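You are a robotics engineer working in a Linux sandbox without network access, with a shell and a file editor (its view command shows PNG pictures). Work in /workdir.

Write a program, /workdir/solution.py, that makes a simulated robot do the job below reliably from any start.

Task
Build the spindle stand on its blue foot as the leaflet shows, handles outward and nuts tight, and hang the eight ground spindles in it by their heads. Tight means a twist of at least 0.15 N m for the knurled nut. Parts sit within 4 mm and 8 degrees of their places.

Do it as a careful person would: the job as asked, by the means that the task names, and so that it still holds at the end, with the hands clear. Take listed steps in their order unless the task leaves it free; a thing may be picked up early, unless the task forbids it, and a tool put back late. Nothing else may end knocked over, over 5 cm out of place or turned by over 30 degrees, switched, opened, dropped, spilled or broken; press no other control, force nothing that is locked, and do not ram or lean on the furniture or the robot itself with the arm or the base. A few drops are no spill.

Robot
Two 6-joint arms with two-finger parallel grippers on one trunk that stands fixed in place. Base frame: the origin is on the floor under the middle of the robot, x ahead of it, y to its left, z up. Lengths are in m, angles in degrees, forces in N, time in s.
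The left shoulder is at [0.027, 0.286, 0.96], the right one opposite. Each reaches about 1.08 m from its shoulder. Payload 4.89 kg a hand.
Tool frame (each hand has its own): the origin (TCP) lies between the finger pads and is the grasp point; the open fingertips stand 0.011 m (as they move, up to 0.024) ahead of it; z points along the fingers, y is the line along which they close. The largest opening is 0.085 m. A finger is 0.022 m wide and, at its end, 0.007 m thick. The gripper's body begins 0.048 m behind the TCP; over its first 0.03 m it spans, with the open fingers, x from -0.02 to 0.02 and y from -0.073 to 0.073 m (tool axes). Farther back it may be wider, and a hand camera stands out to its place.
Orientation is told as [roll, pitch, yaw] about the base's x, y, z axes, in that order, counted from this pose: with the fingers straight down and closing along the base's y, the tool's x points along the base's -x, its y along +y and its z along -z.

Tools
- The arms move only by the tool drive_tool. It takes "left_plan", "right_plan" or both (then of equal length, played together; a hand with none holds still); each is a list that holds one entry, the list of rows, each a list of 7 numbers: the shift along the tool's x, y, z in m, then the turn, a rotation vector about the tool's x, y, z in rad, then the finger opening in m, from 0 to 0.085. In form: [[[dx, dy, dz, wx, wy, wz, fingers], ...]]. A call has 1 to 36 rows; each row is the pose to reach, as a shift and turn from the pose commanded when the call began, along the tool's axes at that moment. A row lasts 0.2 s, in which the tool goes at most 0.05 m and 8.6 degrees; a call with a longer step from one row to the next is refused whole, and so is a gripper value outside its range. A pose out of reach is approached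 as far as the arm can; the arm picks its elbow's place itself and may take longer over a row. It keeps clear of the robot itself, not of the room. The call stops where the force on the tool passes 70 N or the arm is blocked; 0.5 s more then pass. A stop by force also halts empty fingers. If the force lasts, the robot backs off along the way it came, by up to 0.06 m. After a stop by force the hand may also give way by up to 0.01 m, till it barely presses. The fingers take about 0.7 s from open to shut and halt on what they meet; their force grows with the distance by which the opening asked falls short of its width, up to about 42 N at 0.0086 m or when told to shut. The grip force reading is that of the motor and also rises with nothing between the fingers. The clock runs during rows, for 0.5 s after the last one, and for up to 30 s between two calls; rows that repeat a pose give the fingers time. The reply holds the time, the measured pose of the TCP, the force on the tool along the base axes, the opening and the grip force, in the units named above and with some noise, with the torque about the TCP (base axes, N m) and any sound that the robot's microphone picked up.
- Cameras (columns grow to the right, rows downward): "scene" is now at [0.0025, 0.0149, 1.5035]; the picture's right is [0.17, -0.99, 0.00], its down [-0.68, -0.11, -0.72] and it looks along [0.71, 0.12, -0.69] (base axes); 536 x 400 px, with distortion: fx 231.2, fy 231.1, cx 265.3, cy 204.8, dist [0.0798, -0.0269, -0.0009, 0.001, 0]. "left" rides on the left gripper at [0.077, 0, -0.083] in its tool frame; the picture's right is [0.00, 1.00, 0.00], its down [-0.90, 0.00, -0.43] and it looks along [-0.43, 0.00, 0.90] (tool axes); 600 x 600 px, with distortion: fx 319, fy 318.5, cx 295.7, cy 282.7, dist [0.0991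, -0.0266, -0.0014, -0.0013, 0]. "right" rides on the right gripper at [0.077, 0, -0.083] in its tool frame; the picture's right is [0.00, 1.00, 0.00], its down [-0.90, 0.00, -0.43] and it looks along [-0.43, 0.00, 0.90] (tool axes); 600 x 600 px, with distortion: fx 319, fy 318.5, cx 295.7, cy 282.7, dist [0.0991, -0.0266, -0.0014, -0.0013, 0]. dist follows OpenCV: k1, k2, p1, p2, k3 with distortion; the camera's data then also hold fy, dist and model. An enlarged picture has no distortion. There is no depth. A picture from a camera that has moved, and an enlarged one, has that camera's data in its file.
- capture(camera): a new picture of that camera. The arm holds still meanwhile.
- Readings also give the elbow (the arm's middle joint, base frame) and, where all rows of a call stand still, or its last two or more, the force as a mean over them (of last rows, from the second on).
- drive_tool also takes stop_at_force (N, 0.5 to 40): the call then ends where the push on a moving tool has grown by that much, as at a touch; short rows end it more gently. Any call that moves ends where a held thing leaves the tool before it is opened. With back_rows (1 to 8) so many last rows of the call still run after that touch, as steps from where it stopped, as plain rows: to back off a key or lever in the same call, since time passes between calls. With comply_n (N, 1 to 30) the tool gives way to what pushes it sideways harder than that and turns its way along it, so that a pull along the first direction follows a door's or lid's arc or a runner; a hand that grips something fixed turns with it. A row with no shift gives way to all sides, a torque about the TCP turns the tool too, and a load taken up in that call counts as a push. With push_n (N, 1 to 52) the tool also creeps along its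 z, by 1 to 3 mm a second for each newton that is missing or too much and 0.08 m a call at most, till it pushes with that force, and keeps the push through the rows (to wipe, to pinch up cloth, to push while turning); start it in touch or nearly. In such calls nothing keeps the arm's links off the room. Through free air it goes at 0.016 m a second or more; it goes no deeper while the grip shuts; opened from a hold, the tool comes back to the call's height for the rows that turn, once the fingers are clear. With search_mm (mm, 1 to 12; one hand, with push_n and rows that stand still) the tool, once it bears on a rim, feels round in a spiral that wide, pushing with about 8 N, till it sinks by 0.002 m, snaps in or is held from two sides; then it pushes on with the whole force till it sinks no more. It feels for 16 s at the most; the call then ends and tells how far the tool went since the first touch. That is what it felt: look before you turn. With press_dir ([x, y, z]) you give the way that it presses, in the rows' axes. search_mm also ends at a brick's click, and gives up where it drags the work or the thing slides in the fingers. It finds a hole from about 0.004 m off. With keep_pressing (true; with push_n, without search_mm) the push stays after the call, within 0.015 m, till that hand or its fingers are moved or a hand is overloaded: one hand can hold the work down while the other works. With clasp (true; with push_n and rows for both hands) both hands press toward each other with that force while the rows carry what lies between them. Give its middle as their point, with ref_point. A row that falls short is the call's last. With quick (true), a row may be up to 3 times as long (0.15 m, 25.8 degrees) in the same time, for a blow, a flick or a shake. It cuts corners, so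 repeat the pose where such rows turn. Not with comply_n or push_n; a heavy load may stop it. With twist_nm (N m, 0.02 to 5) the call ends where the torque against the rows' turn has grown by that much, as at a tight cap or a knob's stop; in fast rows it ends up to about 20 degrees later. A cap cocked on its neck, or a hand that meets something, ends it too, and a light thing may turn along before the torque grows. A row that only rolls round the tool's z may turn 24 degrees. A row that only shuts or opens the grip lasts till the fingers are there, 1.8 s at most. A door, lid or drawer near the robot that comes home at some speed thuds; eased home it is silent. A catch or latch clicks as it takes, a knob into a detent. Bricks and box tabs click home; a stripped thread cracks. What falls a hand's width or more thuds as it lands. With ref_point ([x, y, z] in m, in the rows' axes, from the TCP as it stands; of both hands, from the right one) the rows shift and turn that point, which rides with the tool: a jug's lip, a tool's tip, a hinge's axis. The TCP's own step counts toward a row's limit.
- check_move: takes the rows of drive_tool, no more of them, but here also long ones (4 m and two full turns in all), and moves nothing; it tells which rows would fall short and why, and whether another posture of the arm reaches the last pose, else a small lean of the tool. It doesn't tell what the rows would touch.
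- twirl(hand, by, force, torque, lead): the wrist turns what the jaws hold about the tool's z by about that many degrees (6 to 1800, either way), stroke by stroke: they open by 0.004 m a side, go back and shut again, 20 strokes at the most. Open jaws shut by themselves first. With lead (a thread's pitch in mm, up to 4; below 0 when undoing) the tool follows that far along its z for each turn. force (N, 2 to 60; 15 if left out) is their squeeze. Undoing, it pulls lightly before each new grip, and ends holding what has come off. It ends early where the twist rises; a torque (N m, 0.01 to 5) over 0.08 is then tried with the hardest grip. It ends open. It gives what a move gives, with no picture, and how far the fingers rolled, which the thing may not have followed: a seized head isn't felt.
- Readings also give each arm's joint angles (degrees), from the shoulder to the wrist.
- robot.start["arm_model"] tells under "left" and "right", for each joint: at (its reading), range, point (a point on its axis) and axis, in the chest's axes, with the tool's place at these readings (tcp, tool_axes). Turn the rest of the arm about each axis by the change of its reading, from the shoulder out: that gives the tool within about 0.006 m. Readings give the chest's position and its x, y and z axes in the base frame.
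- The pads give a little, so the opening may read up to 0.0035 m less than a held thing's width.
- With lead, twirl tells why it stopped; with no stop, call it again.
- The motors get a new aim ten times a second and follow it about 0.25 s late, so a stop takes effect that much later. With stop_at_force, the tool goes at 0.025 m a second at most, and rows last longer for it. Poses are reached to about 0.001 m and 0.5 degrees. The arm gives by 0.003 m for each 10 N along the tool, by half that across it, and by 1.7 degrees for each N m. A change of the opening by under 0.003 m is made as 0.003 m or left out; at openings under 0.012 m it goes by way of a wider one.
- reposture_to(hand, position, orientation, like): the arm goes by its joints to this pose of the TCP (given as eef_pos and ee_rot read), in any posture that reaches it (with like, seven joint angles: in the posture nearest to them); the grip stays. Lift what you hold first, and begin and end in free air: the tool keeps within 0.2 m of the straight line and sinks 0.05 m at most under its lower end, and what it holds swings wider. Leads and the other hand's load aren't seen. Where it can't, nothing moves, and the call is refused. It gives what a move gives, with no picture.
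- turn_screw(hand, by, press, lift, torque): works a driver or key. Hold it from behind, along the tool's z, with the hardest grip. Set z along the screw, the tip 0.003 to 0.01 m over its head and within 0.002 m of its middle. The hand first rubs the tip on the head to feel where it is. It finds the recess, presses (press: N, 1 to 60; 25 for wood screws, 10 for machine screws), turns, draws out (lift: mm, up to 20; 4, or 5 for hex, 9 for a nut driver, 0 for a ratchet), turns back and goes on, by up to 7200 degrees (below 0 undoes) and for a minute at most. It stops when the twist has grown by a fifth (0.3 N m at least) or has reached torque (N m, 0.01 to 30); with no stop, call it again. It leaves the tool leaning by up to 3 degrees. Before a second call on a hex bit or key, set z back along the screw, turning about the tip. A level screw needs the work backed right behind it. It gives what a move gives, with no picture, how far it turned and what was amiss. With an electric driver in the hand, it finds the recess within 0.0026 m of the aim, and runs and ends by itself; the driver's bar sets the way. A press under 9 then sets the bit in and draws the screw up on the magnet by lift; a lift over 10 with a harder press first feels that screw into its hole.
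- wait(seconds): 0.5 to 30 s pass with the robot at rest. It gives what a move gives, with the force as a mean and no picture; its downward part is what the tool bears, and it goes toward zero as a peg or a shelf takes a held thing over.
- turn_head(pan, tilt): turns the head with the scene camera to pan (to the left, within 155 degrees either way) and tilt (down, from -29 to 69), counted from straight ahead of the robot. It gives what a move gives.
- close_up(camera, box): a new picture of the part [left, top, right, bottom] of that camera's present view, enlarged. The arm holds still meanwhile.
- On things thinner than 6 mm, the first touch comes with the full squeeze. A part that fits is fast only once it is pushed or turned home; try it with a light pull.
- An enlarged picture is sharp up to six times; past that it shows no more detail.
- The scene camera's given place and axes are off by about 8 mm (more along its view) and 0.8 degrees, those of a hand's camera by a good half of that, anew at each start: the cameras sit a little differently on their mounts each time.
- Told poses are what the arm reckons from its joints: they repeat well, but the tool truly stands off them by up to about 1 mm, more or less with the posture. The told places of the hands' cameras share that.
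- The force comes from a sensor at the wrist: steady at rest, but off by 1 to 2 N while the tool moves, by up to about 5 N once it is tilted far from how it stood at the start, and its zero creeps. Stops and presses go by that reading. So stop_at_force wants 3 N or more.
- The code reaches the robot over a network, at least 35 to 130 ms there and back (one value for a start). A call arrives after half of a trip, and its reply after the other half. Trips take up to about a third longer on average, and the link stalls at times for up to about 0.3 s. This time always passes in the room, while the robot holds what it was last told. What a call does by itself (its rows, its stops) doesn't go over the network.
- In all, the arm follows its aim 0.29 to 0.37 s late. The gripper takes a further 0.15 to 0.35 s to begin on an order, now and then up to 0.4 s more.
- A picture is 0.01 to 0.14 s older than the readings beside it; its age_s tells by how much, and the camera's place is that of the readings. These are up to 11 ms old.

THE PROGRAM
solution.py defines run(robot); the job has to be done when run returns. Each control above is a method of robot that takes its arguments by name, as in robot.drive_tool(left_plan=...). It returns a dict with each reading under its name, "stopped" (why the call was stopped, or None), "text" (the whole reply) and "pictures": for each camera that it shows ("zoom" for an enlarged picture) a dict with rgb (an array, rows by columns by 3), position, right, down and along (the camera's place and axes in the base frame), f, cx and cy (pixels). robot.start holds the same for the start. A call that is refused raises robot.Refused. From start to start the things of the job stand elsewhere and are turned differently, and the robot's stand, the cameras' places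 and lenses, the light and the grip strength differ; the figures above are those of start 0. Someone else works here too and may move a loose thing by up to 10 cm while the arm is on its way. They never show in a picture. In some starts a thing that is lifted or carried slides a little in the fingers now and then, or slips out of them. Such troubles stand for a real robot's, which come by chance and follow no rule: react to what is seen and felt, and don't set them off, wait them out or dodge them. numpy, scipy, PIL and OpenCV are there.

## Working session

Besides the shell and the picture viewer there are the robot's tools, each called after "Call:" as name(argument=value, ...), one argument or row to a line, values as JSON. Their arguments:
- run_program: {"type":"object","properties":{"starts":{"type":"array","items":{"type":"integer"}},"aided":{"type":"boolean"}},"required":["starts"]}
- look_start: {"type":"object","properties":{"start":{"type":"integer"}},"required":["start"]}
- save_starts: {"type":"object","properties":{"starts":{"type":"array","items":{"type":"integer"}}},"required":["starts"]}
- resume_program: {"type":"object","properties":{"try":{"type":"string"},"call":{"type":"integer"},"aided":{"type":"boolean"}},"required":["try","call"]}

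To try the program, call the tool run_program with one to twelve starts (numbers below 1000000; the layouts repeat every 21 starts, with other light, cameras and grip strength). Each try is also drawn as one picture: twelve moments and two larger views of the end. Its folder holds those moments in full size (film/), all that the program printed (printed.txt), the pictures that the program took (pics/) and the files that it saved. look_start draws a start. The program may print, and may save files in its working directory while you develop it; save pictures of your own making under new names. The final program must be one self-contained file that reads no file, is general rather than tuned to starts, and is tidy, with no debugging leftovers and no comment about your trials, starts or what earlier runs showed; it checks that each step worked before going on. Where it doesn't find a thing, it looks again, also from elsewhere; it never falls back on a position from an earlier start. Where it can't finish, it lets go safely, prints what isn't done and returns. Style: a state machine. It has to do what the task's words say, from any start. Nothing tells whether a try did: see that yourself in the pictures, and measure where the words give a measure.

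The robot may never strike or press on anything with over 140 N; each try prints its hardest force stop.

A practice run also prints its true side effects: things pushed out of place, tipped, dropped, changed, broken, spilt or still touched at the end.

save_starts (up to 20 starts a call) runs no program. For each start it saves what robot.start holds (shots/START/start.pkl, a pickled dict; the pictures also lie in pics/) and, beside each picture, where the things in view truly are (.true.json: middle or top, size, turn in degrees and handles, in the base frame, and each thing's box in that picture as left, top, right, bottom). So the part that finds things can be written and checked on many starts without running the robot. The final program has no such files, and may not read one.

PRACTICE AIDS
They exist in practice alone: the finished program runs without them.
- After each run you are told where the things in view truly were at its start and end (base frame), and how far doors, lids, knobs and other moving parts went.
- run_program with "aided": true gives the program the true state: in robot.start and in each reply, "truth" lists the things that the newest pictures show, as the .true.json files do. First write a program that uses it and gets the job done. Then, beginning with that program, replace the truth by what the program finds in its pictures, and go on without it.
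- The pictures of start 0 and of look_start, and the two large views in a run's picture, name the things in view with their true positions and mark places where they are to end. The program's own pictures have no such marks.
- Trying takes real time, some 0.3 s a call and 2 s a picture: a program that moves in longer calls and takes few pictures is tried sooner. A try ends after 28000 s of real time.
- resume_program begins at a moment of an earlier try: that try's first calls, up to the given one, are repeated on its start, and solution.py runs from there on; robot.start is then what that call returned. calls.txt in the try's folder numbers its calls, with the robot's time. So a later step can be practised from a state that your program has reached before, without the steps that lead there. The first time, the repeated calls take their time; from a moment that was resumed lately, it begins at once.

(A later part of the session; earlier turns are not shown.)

```bash
cd /workdir && ls && wc -l src/*.py && ls dev && cat dev/build.sh && cat dev/tail.py
```

```text
__pycache__
dev
pics
runs
shots
solution.py
src
src_024
src_025
src_028
start0
tab.py
   121 src/10_base.py
   410 src/20_view.py
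   268 src/30_arm.py
   181 src/40_parts.py
   332 src/50_bench.py
    68 src/55_hands.py
   189 src/57_rods.py
    97 src/60_foot.py
   174 src/62_legs.py
   147 src/64_plate.py
   122 src/66_handles.py
   380 src/68_nuts.py
   168 src/70_spindles.py
    81 src/80_review.py
   312 src/90_job.py
  3050 total
all.py
build.sh
cal0L.npy
col.py
drops.py
e1.py
e2.py
e3.py
e4.py
e5.py
e6.py
e7.py
ed.py
g1.py
g2.py
h1.py
inject.py
lib0.py
m1.py
m2.py
mont.py
n10.py
n9.py
nuts_tab.py
off.py
p1.py
quick.py
r1.py
r2.py
r3.py
r4.py
t.py
t_route.py
tail.py
v1.py
vis0.py
x1.py
x2.py
x3.py
#!/bin/bash
cd /workdir; cat src/*.py dev/tail.py "$@" > solution.py; python3 -m py_compile solution.py

# ======== development only
import pickle, os, time as _time
np.set_printoptions(precision=4, suppress=True, linewidth=200)
class Recorder:
    def __init__(s, robot):
        s._r = robot; s.start = robot.start; s.Refused = robot.Refused; s.n = 0; s.log = []
        s._save('start', {}, robot.start)
    def _save(s, name, kw, r):
        r = dict(r); pics = {}
        for k, p in r.get('pictures', {}).items():
            p = dict(p); f = f'i{s.n:04d}_{k}.png'; cv2.imwrite(f, p['rgb'][:, :, ::-1]); p['rgb'] = f; pics[k] = p
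        r['pictures'] = pics
        with open('rec.pkl', 'ab') as f: pickle.dump((s.n, name, kw, r), f)
    def __getattr__(s, name):
        def f(**kw):
            try: r = getattr(s._r, name)(**kw)
            except s.Refused as e:
                with open('rec.pkl', 'ab') as g: pickle.dump((s.n, 'refused', kw, {'text': str(e)}), g)
                raise
            s.n += 1; s._save(name, kw, r)
            x = extra(r)
            if x and x != 'every row is in reach' and name not in ('close_up', 'twirl') and (not x.startswith('stopped in row') or '|' in x): print(f'   [{s.n} {name}]', x[:400])
            return r
        return f
def extra(r):
    skip = ('stops so far', 'left_', 'right_', 'clock', 'chest', 'head', 'left joints', 'right joints', 'pictures', 'truth', 'taken')
    return ' | '.join(l for l in r['text'].split('\n') if l and not l.startswith(skip))
def info(a, tag=''):
    l = a.link.readings; d = a.side
    print(f"{tag:12s}#{a.link.robot.n} t={l['clock']} p={l[d+'_eef_pos']} r={l[d+'_ee_rot']} F={l[d+'_force']} T={l[d+'_wrist_torque']} w={l[d+'_width']} g={l[d+'_gripper_force']}", 'STOP' if l['stopped'] else '')
def truth(link, name):
    return [(t['centre'], t['yaw'], t['tilt']) for t in link.readings.get('truth') or [] if name in t['name']]
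def records(folder):
    out = []
    with open(f'/workdir/runs/{folder}/rec.pkl', 'rb') as f:
        while True:
            try: out.append(pickle.load(f))
            except EOFError: return out
def with_pics(folder, r):
    r = dict(r); r['pictures'] = {k: dict(p, rgb=cv2.imread(f'/workdir/runs/{folder}/' + p['rgb'])[:, :, ::-1].copy()) for k, p in r['pictures'].items()}
    return r
class Resumed:
    def __init__(s, robot, folder):
        s._r = robot; s.now = robot.start; s.start = with_pics(folder, records(folder)[0][3]); s.Refused = robot.Refused
    def __getattr__(s, n): return getattr(s._r, n)
def resumed(robot, folder, n):
    r = Resumed(robot, folder); rec = Recorder(r); rec.n = n; link = Link(rec); link.readings.update(r.now)
    return link
_rec = None
import builtins as _b
_LOG = None if os.getcwd() == '/workdir' else 'log.txt'
def print(*a, **k):
    if _LOG is None: return _b.print(*a)
    with open(_LOG, 'a') as f: _b.print(*a, file=f)
    if a and isinstance(a[0], str) and (a[0].split(':')[0] in State.__members__ or a[0].startswith('Not done') or 'left the tool' in str(a[-1])): _b.print(f'#{_rec.n}', ' '.join(map(str, a))[:110])
def note(*a):
    print(f'#{_rec.n if _rec else 0}', *[round(x, 4) if isinstance(x, float) else x for x in a])
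def begin(robot):
    global _rec
    _rec = Recorder(robot); return Bench(_rec)
def save(bench, name):
    d = {k: v for k, v in vars(bench).items() if k not in ('link', 'left', 'right')}
    enc = lambda v: ('P', v.p, v.R) if isinstance(v, Pose) else [enc(x) for x in v] if isinstance(v, list) else v
    d = {k: enc(v) for k, v in d.items()}
    pickle.dump((_rec.n, d, [(a.mount, a.gains, a.opening, a.top) for a in (bench.left, bench.right)]), open(f'state_{name}.pkl', 'wb'))
    print('SAVED', name, _rec.n)
def restore(robot, folder, name):
    global _rec
    n, d, arms = pickle.load(open(f'/workdir/runs/{folder}/state_{name}.pkl', 'rb'))
    r = Resumed(robot, folder); _rec = Recorder(r); _rec.n = n; b = Bench(_rec); b.link.readings.update(r.now)
    dec = lambda v: Pose(v[1], v[2]) if isinstance(v, tuple) and len(v) == 3 and isinstance(v[0], str) else [dec(x) for x in v] if isinstance(v, list) else v
    for k, v in d.items():
        if k != 'top': setattr(b, k, dec(v))
    for a, s in zip((b.left, b.right), arms): a.mount, a.gains, a.opening, a.top = (*s, 0.74)[:4]
    return b
def _enc(v): return ('P', v.p, v.R) if isinstance(v, Pose) else ('S', v.name) if isinstance(v, State) else [_enc(x) for x in v] if isinstance(v, list) else v
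def _dec(v):
    if isinstance(v, tuple) and len(v) and isinstance(v[0], str): return Pose(v[1], v[2]) if v[0] == 'P' else State[v[1]]
    return [_dec(x) for x in v] if isinstance(v, list) else v
_t0 = _time.time()
def checkpoint(job):
    b = job.bench
    d = dict(job={k: _enc(v) for k, v in vars(job).items() if k not in ('bench','turner')}, extra=[(_enc(a.last_grasp), a.load, _enc(a.failed_grasps)) for a in (b.left, b.right)], turner=job.turner and job.turner.side,
             bench={k: _enc(v) for k, v in vars(b).items() if k not in ('link', 'left', 'right')},
             arms=[(a.mount, a.gains, a.opening, a.top) for a in (b.left, b.right)])
    with open('states.pkl', 'ab') as f: pickle.dump((_rec.n, d), f)
    print(f"== #{_rec.n} {job.state.name} t={b.link.readings['clock']:.0f} real={_time.time()-_t0:.0f} cpu={_time.process_time():.0f}", flush=True)
def states(folder):
    out = []
    with open(f'/workdir/runs/{folder}/states.pkl', 'rb') as f:
        while True:
            try: out.append(pickle.load(f))
            except EOFError: return out
def load_state(job, folder, n):
    d = [d for k, d in states(folder) if k <= n][-1]; b = job.bench
    for k, v in d['job'].items(): setattr(job, k, _dec(v))
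    for k, v in d['bench'].items(): setattr(b, k, _dec(v))
    for a, s in zip((b.left, b.right), d['arms']): a.mount, a.gains, a.opening, a.top = s
    for a, s in zip((b.left, b.right), d.get('extra', [])): a.last_grasp, a.load, a.failed_grasps = _dec(s[0]), s[1], _dec(s[2])
    job.turner = getattr(b, d.get('turner') or 'right')
    if 'failures' not in d['job']: job.failures = [job.failed] * job.setbacks
def resume_job(robot, folder, n):
    global _rec
    r = Resumed(robot, folder); _rec = Recorder(r); _rec.n = n; b = Bench(_rec); b.link.readings.update(r.now)
    job = Job(b); load_state(job, folder, n); return job
```

```bash
cd /workdir && cat src/10_base.py src/20_view.py
```

```text
"""Builds the spindle stand on its blue foot and hangs the eight spindles in it.

A state machine (class Job) takes the leaflet's steps in order: foot, legs, plate,
handles, nuts, spindles.  Parts are found by colour and shape, and then measured by
fitting their edges in the pictures of the hand cameras, which calibrate themselves
on the foot first.  Lengths are in m, angles in degrees, unless said otherwise.
"""
from copy import copy
from enum import Enum, auto
from itertools import islice, product

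import cv2
import numpy as np
from scipy.ndimage import gaussian_filter1d
from scipy.spatial.distance import cdist
from scipy.spatial.transform import Rotation

# ---------------------------------------------------------------- geometry

X, Y, Z = np.eye(3)
FINGERS_DOWN = np.diag([-1.0, 1.0, -1.0])


def unit(v):
    v = np.asarray(v, float)
    return v / (np.linalg.norm(v, axis=-1, keepdims=True) + 1e-12)


def norm(v):
    return float(np.linalg.norm(v))


def rotation(vector):
    """The matrix of a rotation vector (rad)."""
    return cv2.Rodrigues(np.asarray(vector, float))[0]


def rotation_vector(matrix):
    return Rotation.from_matrix(matrix).as_rotvec()


def about(axis, angle):
    return rotation(unit(axis) * np.radians(angle))


def swing(a, b):
    """The rotation vector that takes direction a to direction b by the shortest way."""
    cross = np.cross(unit(a), unit(b))
    return unit(cross) * np.arctan2(norm(cross), unit(a) @ unit(b))


def angle_between(a, b):
    return np.degrees(norm(swing(a, b)))


def heading(v):
    return np.degrees(np.arctan2(v[1], v[0]))


def wrap(angle, period=360.0):
    return (angle + period / 2) % period - period / 2


def level(v):
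    return np.array([v[0], v[1], 0.0])


def at_height(p, z):
    return np.array([p[0], p[1], z])


def first_missing(places, filled):
    return next(place for place in places if place not in filled)


def tool_axes(head=0.0, lean=0.0, roll=0.0):
    """Fingers down, leant forward by `lean`, turned to `head`, rolled about themselves."""
    return about(Z, head) @ about(Y, -lean) @ FINGERS_DOWN @ about(Z, roll)


class Pose:
    """A place and axes."""

    def __init__(self, p, R=None):
        self.p = np.array(p, float)
        self.R = np.eye(3) if R is None else np.array(R, float)

    def __call__(self, points):
        return np.asarray(points, float) @ self.R.T + self.p

    def __matmul__(self, other):
        return Pose(self(other.p), self.R @ other.R)

    def inverse(self):
        return Pose(-self.R.T @ self.p, self.R.T)

    def shifted(self, shift):
        return Pose(self.p + shift, self.R)

    def turned(self, vector, centre=None):
        centre = self.p if centre is None else centre
        turn = rotation(vector)
        return Pose(centre + turn @ (self.p - centre), turn @ self.R)

    @property
    def yaw(self):
        return heading(self.R[:, 0])

    @property
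    def tilt(self):
        return angle_between(self.R[:, 2], Z)


def turn_between(a, b):
    """The angle by which two poses differ."""
    return np.degrees(np.arccos(np.clip(((a.R * b.R).sum() - 1) / 2, -1, 1)))


class Setback(Exception):
    """A step did not work; the state machine looks again and retries."""


# ---------------------------------------------------------------- pictures


class View:
    """A picture with its camera's geometry; `mount` corrects its told pose and `gains` its colours."""

    def __init__(self, picture, mount=np.zeros(6), gains=1.0, tool=None, width=None):
        self.image = (picture["rgb"] * gains).astype(np.float32)
        axes = np.column_stack([picture[name] for name in ("right", "down", "along")])
        self.told = Pose(picture["position"], Rotation.from_matrix(axes).as_matrix())
        self.f, self.fy = picture["f"], picture.get("fy", picture["f"])
        self.cx, self.cy = picture["cx"], picture["cy"]
        self.dist = np.array(picture.get("dist", np.zeros(5)), float)
        self.tool, self.width = tool, width
        self.correct(mount)
        self.clear = np.ones(self.image.shape[:2], np.uint8)
        for piece in gripper_pieces(width) if tool else []:
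            self.hide(tool(piece))

    def correct(self, mount, shift=0.0):
        self.pose = (self.told @ Pose(mount[:3], rotation(mount[3:]))).shifted(shift)

    def project(self, points):
        d = (np.asarray(points) - self.pose.p) @ self.pose.R
        depth = np.maximum(d[..., 2], 1e-3)
        x, y = d[..., 0] / depth, d[..., 1] / depth
        k1, k2, p1, p2, k3 = self.dist
        r = np.minimum(x * x + y * y, 2.0)
        gain = 1 + r * (k1 + r * (k2 + r * k3))
        return np.stack([self.cx + self.f * (x * gain + 2 * p1 * x * y + p2 * (r + 2 * x * x)),
                         self.cy + self.fy * (y * gain + p1 * (r + 2 * y * y) + 2 * p2 * x * y)], -1)

    def ray(self, pixel):
        matrix = np.array([[self.f, 0, self.cx], [0, self.fy, self.cy], [0, 0, 1]])
        flat = cv2.undistortPointsIter(np.array(pixel, float).reshape(-1, 1, 2), matrix, self.dist,
                                       None, None, (3, 30, 1e-9)).reshape(-1, 2)
        return (np.c_[flat, np.ones(len(flat))] @ self.pose.R.T).reshape(np.shape(pixel)[:-1] + (3,))

    def at_height(self, pixel, z):
        ray = self.ray(pixel)
        return self.pose.p + ray * (z - self.pose.p[2]) / ray[..., 2:]

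    def pixels_per_metre(self, point):
        return self.f / max((point - self.pose.p) @ self.pose.R[:, 2], 0.03)

    def covered(self, points):
        """The part of the picture that the convex body with these corners covers."""
        pixels = np.clip(self.project(points), -2e4, 2e4).astype(np.int32)
        return cv2.fillConvexPoly(np.zeros_like(self.clear), cv2.convexHull(pixels), 1) > 0

    def hide(self, points):
        self.clear = self.clear * ~self.covered(points)

    def shows(self, pixels):
        return sample(self.clear, pixels, cv2.INTER_NEAREST) > 0

    def smooth(self, sigma):
        return cv2.GaussianBlur(self.image, (0, 0), max(float(sigma), 0.6))


def gripper_pieces(width):
    """Corner points of convex pieces that enclose the gripper, in the tool's frame."""
    lead, half = fingertip_lead(width), width / 2

    def slab(outline, depth):
        return np.array([[x, y, z] for y, z in outline for x in (-depth, depth)])

    pieces = [slab([(y, z) for y in (-0.043, 0.043) for z in (-0.06, -0.085)], 0.033)]
    for side in (np.array([1, 1, 1]), np.array([1, -1, 1])):
        pad = [(half - 0.0003, lead + 0.001), (half + 0.009, lead + 0.001),
               (half - 0.0003, lead - 0.039), (half + 0.012, lead - 0.039)]
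        back = [(half + 0.004, lead - 0.025), (half + 0.016, lead - 0.025), (half + 0.004, lead - 0.05),
                (half + 0.033, lead - 0.046), (half + 0.031, lead - 0.058)]
        link = [(half + 0.001, lead - 0.039), (half + 0.014, lead - 0.037), (0.005, -0.07), (0.02, -0.08)]
        knuckle = [(half + 0.03, lead - 0.044), (half + 0.01, lead - 0.05), (0.069, -0.07), (0.03, -0.085)]
        pieces += [slab(outline, depth) * side for outline, depth in
                   ((pad, 0.012), (back, 0.012), (link, 0.021), (knuckle, 0.012))]
    return pieces


def sample(image, pixels, how=cv2.INTER_LINEAR):
    """The image's values at an array of pixels; 0 outside."""
    flat = np.reshape(pixels, (-1, 2)).astype(np.float32)
    padded = np.vstack([flat, np.zeros((-len(flat) % 1024, 2), np.float32)]).reshape(-1, 1024, 2)
    values = cv2.remap(image, padded, None, how, borderMode=cv2.BORDER_CONSTANT)
    return values.reshape((-1,) + image.shape[2:])[:len(flat)].reshape(np.shape(pixels)[:-1] + image.shape[2:])


# ---------------------------------------------------------------- fitting edges


class Edges:
    """Points on a part's edges, each with the edge's direction and a direction across it.

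    `sign` is 1 where the picture grows brighter in the across direction, 0 where any change counts.
    """

    def __init__(self, points, along, across, sign=0):
        self.points = np.reshape(points, (-1, 3))
        self.along = np.broadcast_to(along, self.points.shape)
        self.across = np.broadcast_to(across, self.points.shape)
        self.sign = np.broadcast_to(sign, len(self.points))

    def __getitem__(self, keep):
        return Edges(self.points[keep], self.along[keep], self.across[keep], self.sign[keep])

    def placed(self, pose):
        return Edges(pose(self.points), self.along @ pose.R.T, self.across @ pose.R.T, self.sign)


def joined(parts):
    return Edges(*(np.concatenate([getattr(part, name) for part in parts])
                   for name in ("points", "along", "across", "sign")))


def segment(a, b, across, count, sign=0):
    a, b = np.array(a, float), np.array(b, float)
    share = (np.arange(count)[:, None] + 1.0) / (count + 1)
    return Edges(a + (b - a) * share, unit(b - a), unit(across), sign)


def rectangle(centre, half_x, half_y, count, sign=0):
    sides = [(X * half_x, Y * half_y), (-X * half_x, Y * half_y), (Y * half_y, X * half_x), (-Y * half_y, X * half_x)]
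    return joined([segment(centre + out - run, centre + out + run, out, count, sign) for out, run in sides])


def circle(centre, radius, count, sign=0):
    angles = np.arange(count) * 2 * np.pi / count
    out = np.c_[np.cos(angles), np.sin(angles), np.zeros(count)]
    return Edges(centre + radius * out, np.cross(Z, out), out, sign)


def rod_outline(eye, radius, low, high, count, centre=(0, 0, 0)):
    """The two sides of a cylinder along z, as seen from `eye`."""
    towards = level(eye - centre)
    forward = min(radius / max(norm(towards), 1e-6), 0.9)
    sides = [forward * unit(towards) + side * np.sqrt(1 - forward ** 2) * np.cross(Z, unit(towards))
             for side in (-1, 1)]
    return joined([segment(centre + radius * out + low * Z, centre + radius * out + high * Z, out, count)
                   for out in sides])


def bar_outline(eye, half, low, high, count):
    """The two outer edges of a square bar along z, as seen from `eye`."""
    corners = half * np.array([[1, 1, 0], [1, -1, 0], [-1, 1, 0], [-1, -1, 0]])
    aside = np.cross(Z, unit(level(eye)))
    bearing = unit(corners - level(eye)) @ aside
    return joined([segment(corners[k] + low * Z, corners[k] + high * Z, out, count)
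                   for k, out in ((bearing.argmax(), aside), (bearing.argmin(), -aside))])


def contrast(before, after, sign, brightness):
    """The change of colour across edges, as a share of the brightness there."""
    change = (after - before) / (brightness + 12.0)
    return np.where(sign == 0, np.sqrt((change ** 2).mean(-1)), change.mean(-1) * sign)


class Trace:
    """The edges that a picture shows within `reach` of the places where a model expects them."""

    def __init__(self, view, edges, reach, choices):
        self.view = view
        self.pixels = view.project(edges.points)
        along = unit(view.project(edges.points + 1e-4 * edges.along) - self.pixels)
        self.normal = along[:, ::-1] * [-1, 1]
        outward = view.project(edges.points + 1e-4 * edges.across) - self.pixels
        self.normal *= np.where((outward * self.normal).sum(1) < 0, -1, 1)[:, None]
        self.scale = view.pixels_per_metre(edges.points.mean(0))
        span = max(reach * self.scale, 1.5)
        step = max(0.5, span / 14)
        offsets = step * np.arange(-np.ceil(span / step) - 5, np.ceil(span / step) + 6)
        across = self.pixels[:, None] + self.normal[:, None] * offsets[:, None]
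        image = view.smooth(0.6 * step)
        profile = np.mean([sample(image, across + k * max(1, step) * along[:, None]) for k in range(-2, 3)], 0)
        profile = gaussian_filter1d(profile, 1.0, axis=1)
        strength = contrast(profile[:, 2:-6], profile[:, 6:-2], edges.sign[:, None], profile.mean((1, 2), keepdims=True))
        left, middle, right = strength[:, :-2], strength[:, 1:-1], strength[:, 2:]
        peak = (middle >= left) & (middle > right) & (middle > 0.03) & view.shows(across[:, 5:-5])
        peak &= middle > 0.25 * (middle * peak).max(1, keepdims=True)
        fine = offsets[5:-5] + step * 0.5 * (left - right) / np.minimum(left - 2 * middle + right, -1e-9)
        best = np.argsort(-middle * peak, axis=1)[:, :choices]
        self.found = np.where(np.take_along_axis(peak, best, 1), np.take_along_axis(fine, best, 1), np.inf)
        self.visible = view.shows(across[:, [3, len(offsets) // 2, -4]]).sum(1) >= 2

    def misses(self, points):
        """For each model point, the distance (m) to the nearest edge found for it; inf for none."""
        moved = ((self.view.project(points) - self.pixels) * self.normal).sum(1)
        gaps = moved[:, None] - self.found
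        return gaps[np.arange(len(gaps)), np.abs(gaps).argmin(1)] / self.scale


def robust_solve(misses, x, spread):
    """Least squares that shrugs off outliers; `spread` is how far each unknown may be from 0."""
    x, free = x.copy(), np.nonzero(spread)[0]
    for _ in range(5):
        r = misses(x)
        use = np.isfinite(r)
        if use.sum() < 6:
            break
        r = r[use]
        nudges = np.eye(len(x))[free] * spread * 1e-4
        J = np.clip(np.column_stack([(misses(x + nudge)[use] - r) / 1e-4 for nudge in nudges]), -1, 1)
        sigma = max(1.5 * np.median(np.abs(r)), 5e-5)
        weight = 1 / (1 + (r / (2 * sigma)) ** 2) ** 2 / (3 * sigma) ** 2
        curvature = J.T @ (J * weight[:, None]) + np.eye(len(free))
        x[free] -= spread[free] * np.linalg.solve(curvature, J.T @ (weight * r) + x[free] / spread[free])
    return x


def leeway(x=0.0, y=0.0, z=0.0, roll=0.0, pitch=0.0, yaw=0.0):
    """How far a pose may be off, along and about its own axes."""
    return np.r_[x, y, z, np.radians([roll, pitch, yaw])]


def displaced(pose, x):
    return pose @ Pose(x[:3], rotation(x[3:6]))


def seen_from(view, shape, pose):
    return shape(pose.inverse()(view.pose.p))


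def agreement(views, shape, pose, within=0.0005):
    """The share of a shape's visible edge points that the pictures bear out."""
    hits = total = count = 0
    for view in views:
        edges = seen_from(view, shape, pose).placed(pose)
        trace = Trace(view, edges, 2 * within, 3)
        near = np.abs(trace.misses(edges.points)) < max(within, 0.7 / trace.scale)
        hits, total, count = hits + (near & trace.visible).sum(), total + trace.visible.sum(), count + len(near)
    return hits / max(total, 0.3 * count)


def refine(views, shape, pose, spread, reaches=(0.002, 0.0012, 0.0008)):
    """Fit a shape's edges to the pictures, starting from a pose that is off by about `spread`."""
    x = np.zeros(6)
    for stage, reach in enumerate(reaches):
        now = displaced(pose, x)
        models = [seen_from(view, shape, now) for view in views]
        traces = [Trace(view, model.placed(now), reach, 3 if stage else 1) for view, model in zip(views, models)]
        x = robust_solve(lambda x: np.concatenate([trace.misses(displaced(pose, x)(model.points))
                                                   for trace, model in zip(traces, models)]), x, spread)
    return displaced(pose, x)


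def scan(views, shape, pose, reach, turn=0.0, depth=0.0, step=0.0015, axes=(X, Y, Z)):
    """The best place for a shape on a grid: shifted along two of its axes, turned about the third
    and moved by up to `depth` along the first view's line of sight."""
    def grid(limit, pitch):
        return np.arange(-round(limit / pitch), round(limit / pitch) + 1) * pitch

    first, second, third = (pose.R @ axis for axis in axes)
    runs = [grid(limit, step) for limit in np.broadcast_to(reach, 2)]
    shifts = (runs[0][:, None, None] * first + runs[1][None, :, None] * second).reshape(-1, 3)
    models = [seen_from(view, shape, pose) for view in views]
    images = [view.smooth(0.45 * step * view.pixels_per_metre(pose.p)) for view in views]
    arm = max(np.linalg.norm(np.cross(models[0].points, axes[2]), axis=1).max(), step)
    best = (-1.0, pose)
    for angle, nearer in product(grid(np.radians(turn), step / arm), grid(depth, 3 * step)):
        trial, score = pose.turned(third * angle).shifted(nearer * unit(views[0].pose.p - pose.p)), 0.0
        for view, model, image in zip(views, models, images):
            edges = model.placed(trial)
            places = edges.points + shifts[:, None]
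            before, after = (view.project(places + k * 0.7 * step * edges.across) for k in (-1, 1))
            a, b = sample(image, before), sample(image, after)
            strength = np.clip(contrast(a, b, edges.sign, (a + b).mean(-1, keepdims=True) / 2), 0, 0.35)
            score = score + np.where(view.shows(before) & view.shows(after), strength, 0.04).mean(1)
        if score.max() > best[0]:
            best = (score.max(), trial.shifted(shifts[score.argmax()]))
    return best[1]


# ---------------------------------------------------------------- fitting outlines


def all_directions(count):
    """Directions spread evenly over the sphere, from straight up to straight down."""
    height = 1 - (2 * np.arange(count) + 1) / count
    turn = np.arange(count) * np.pi * (3 - np.sqrt(5))
    return np.c_[np.sqrt(1 - height ** 2)[:, None] * np.c_[np.cos(turn), np.sin(turn)], height]


def touching_planes(view, patch):
    """The planes through the camera that touch a patch of its picture all round, each as a normal and an offset."""
    rays = unit(view.ray(cv2.convexHull(np.argwhere(patch)[:, ::-1].astype(np.float32))[:, 0]))
    sight = unit(rays.mean(0))
    flat = rays / (rays @ sight)[:, None] - sight
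    first = unit(np.cross(sight, view.pose.R[:, 0]))
    outward = np.array([about(sight, angle) @ first for angle in range(0, 360, 12)])
    normals = unit(outward - (flat @ outward.T).max(0)[:, None] * sight)
    return np.c_[normals, normals @ view.pose.p]


def fit_between(planes, reaches, tolerance):
    """For each attitude of a body, given as its reach along each plane's normal: its best place and the misfit."""
    normals, aims = planes[:, :3], planes[:, 3] - reaches
    weights = np.ones_like(aims)
    for _ in range(6):
        middles = np.linalg.solve(np.einsum("kn,ni,nj->kij", weights, normals, normals, optimize=True),
                                  ((weights * aims) @ normals)[..., None])[..., 0]
        misses = middles @ normals.T - aims
        weights = 1 / (1 + (misses / tolerance) ** 2)
    return middles, np.minimum(np.abs(misses), 2.5 * tolerance).mean(1)


def fit_patches(views, patches, corners):
    """The pose, z not downward, at which a body with these corners fills a patch in each picture; or None."""
    outlines = [touching_planes(view, patch) for view, patch in zip(views, patches) if patch is not None]
    if len(outlines) < 2:
        return None
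    planes = np.vstack(outlines)
    ups = Rotation.from_rotvec([swing(Z, up) for up in all_directions(400)[:200]]).as_matrix()
    trials = (ups[:, None] @ np.array([about(Z, yaw) for yaw in range(0, 360, 8)])).reshape(-1, 3, 3)
    chance = np.random.default_rng(0)
    for spread in (5, 3, 2, 1, 0.5, 0.3):
        reaches = np.max([trials @ corner @ planes[:, :3].T for corner in corners], axis=0)
        middles, misfits = fit_between(planes, reaches, 0.0006 * max(spread, 1.5))
        best = Pose(middles[misfits.argmin()], trials[misfits.argmin()])
        nudges = Rotation.from_rotvec(np.radians(spread) * chance.normal(size=(60, 3))).as_matrix()
        trials = (nudges[:, None] @ trials[np.argsort(misfits)[:8]]).reshape(-1, 3, 3)
    return best


# ---------------------------------------------------------------- colours and maps


def tints(rgb):
    """Red and blue against green (logarithms), and the brightness."""
    rgb = rgb.astype(np.float32) + 4
    return np.log(rgb[..., 0] / rgb[..., 1]), np.log(rgb[..., 2] / rgb[..., 1]), rgb.mean(-1)


def is_blue(rgb):
    red, blue, _ = tints(rgb)
    return (red < -0.25) & (blue > 0.15)


def is_green(rgb):
    red, blue, _ = tints(rgb)
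    return (red < -0.3) & (blue < -0.1)


def is_yellow(rgb):
    red, blue, _ = tints(rgb)
    return (blue < -0.5) & (blue + 1.2 * red < -0.36) & (red > -0.12)


def is_brass(rgb):
    red, blue, _ = tints(rgb)
    return (blue < -0.75) & (blue + 0.8 * red < -0.55)


def is_wood(rgb):
    red, blue, _ = tints(rgb)
    return (red > 0.11) & (red - blue > 0.45) & ~is_yellow(rgb)


def patch_of(view, test, bridge=1, near=None):
    """The largest patch of a colour in a picture, or that nearest to a place; gaps of `bridge` pixels don't part it."""
    mask = cv2.morphologyEx((test(view.smooth(1)) & (view.clear > 0)).astype(np.uint8), cv2.MORPH_OPEN, np.ones((3, 3)))
    _, labels, stats, middles = cv2.connectedComponentsWithStats(cv2.dilate(mask, np.ones((bridge, bridge))))
    large = [k for k in range(1, len(stats)) if (mask[labels == k] > 0).sum() > 500]
    best = min(large, key=lambda k: -stats[k, 4] if near is None else norm(middles[k] - view.project(near)), default=None)
    return None if best is None else (labels == best) & (mask > 0)


class Plan:
    """A square piece of a level plane, seen from above; rows run along x and columns along y."""

    def __init__(self, centre, half, cell):
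        self.cell = cell
        run = np.arange(-round(half / cell), round(half / cell) + 1) * cell
        self.points = centre + run[:, None, None] * X + run[None, :, None] * Y

    def colours(self, view):
        """The colour of each cell in a picture, and whether the picture shows that cell."""
        pixels = view.project(self.points)
        middle = self.points[len(self.points) // 2, len(self.points) // 2]
        image = view.smooth(0.3 * self.cell * view.pixels_per_metre(middle))
        ahead = (self.points - view.pose.p) @ view.pose.R[:, 2] > 0.03
        return sample(image, pixels), view.shows(pixels) & ahead

    def votes(self, views, test):
        """From 1 where the pictures show the colour to -1 where they do not; 0 where none shows."""
        total = shown = 0.0
        for view in views:
            colours, seen = self.colours(view)
            total, shown = total + seen * (2.0 * test(colours) - 1), shown + seen
        return (total / np.maximum(shown, 1)).astype(np.float32)

    def stencil(self, boxes, yaw, margin=0.0):
        """A mask of boxes (x, y, half length, half width), turned by yaw, on this plan's grid."""
        radius = max(np.hypot(abs(x) + a + margin, abs(y) + b + margin) for x, y, a, b in boxes)
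        local = Plan(np.zeros(3), radius, self.cell).points @ about(Z, yaw)
        return np.any([(np.abs(local[..., 0] - x) <= a + margin) & (np.abs(local[..., 1] - y) <= b + margin)
                       for x, y, a, b in boxes], axis=0).astype(np.float32)

    def match(self, votes, boxes, yaws, rim):
        """The pose at which the boxes hold the colour and a rim round them does not, and its score."""
        best = (-np.inf, None)
        for yaw in yaws:
            outer, inner = self.stencil(boxes, yaw, rim), self.stencil(boxes, yaw)
            inner = np.pad(inner, (len(outer) - len(inner)) // 2)
            kernel = 0.6 * inner / inner.sum() - 0.4 * (outer - inner) / (outer - inner).sum()
            score = cv2.filter2D(votes, -1, kernel, borderType=cv2.BORDER_CONSTANT)
            cell = np.unravel_index(score.argmax(), score.shape)
            if score[cell] > best[0]:
                best = (float(score[cell]), Pose(self.points[cell], about(Z, yaw)))
        return best[1], best[0]
```

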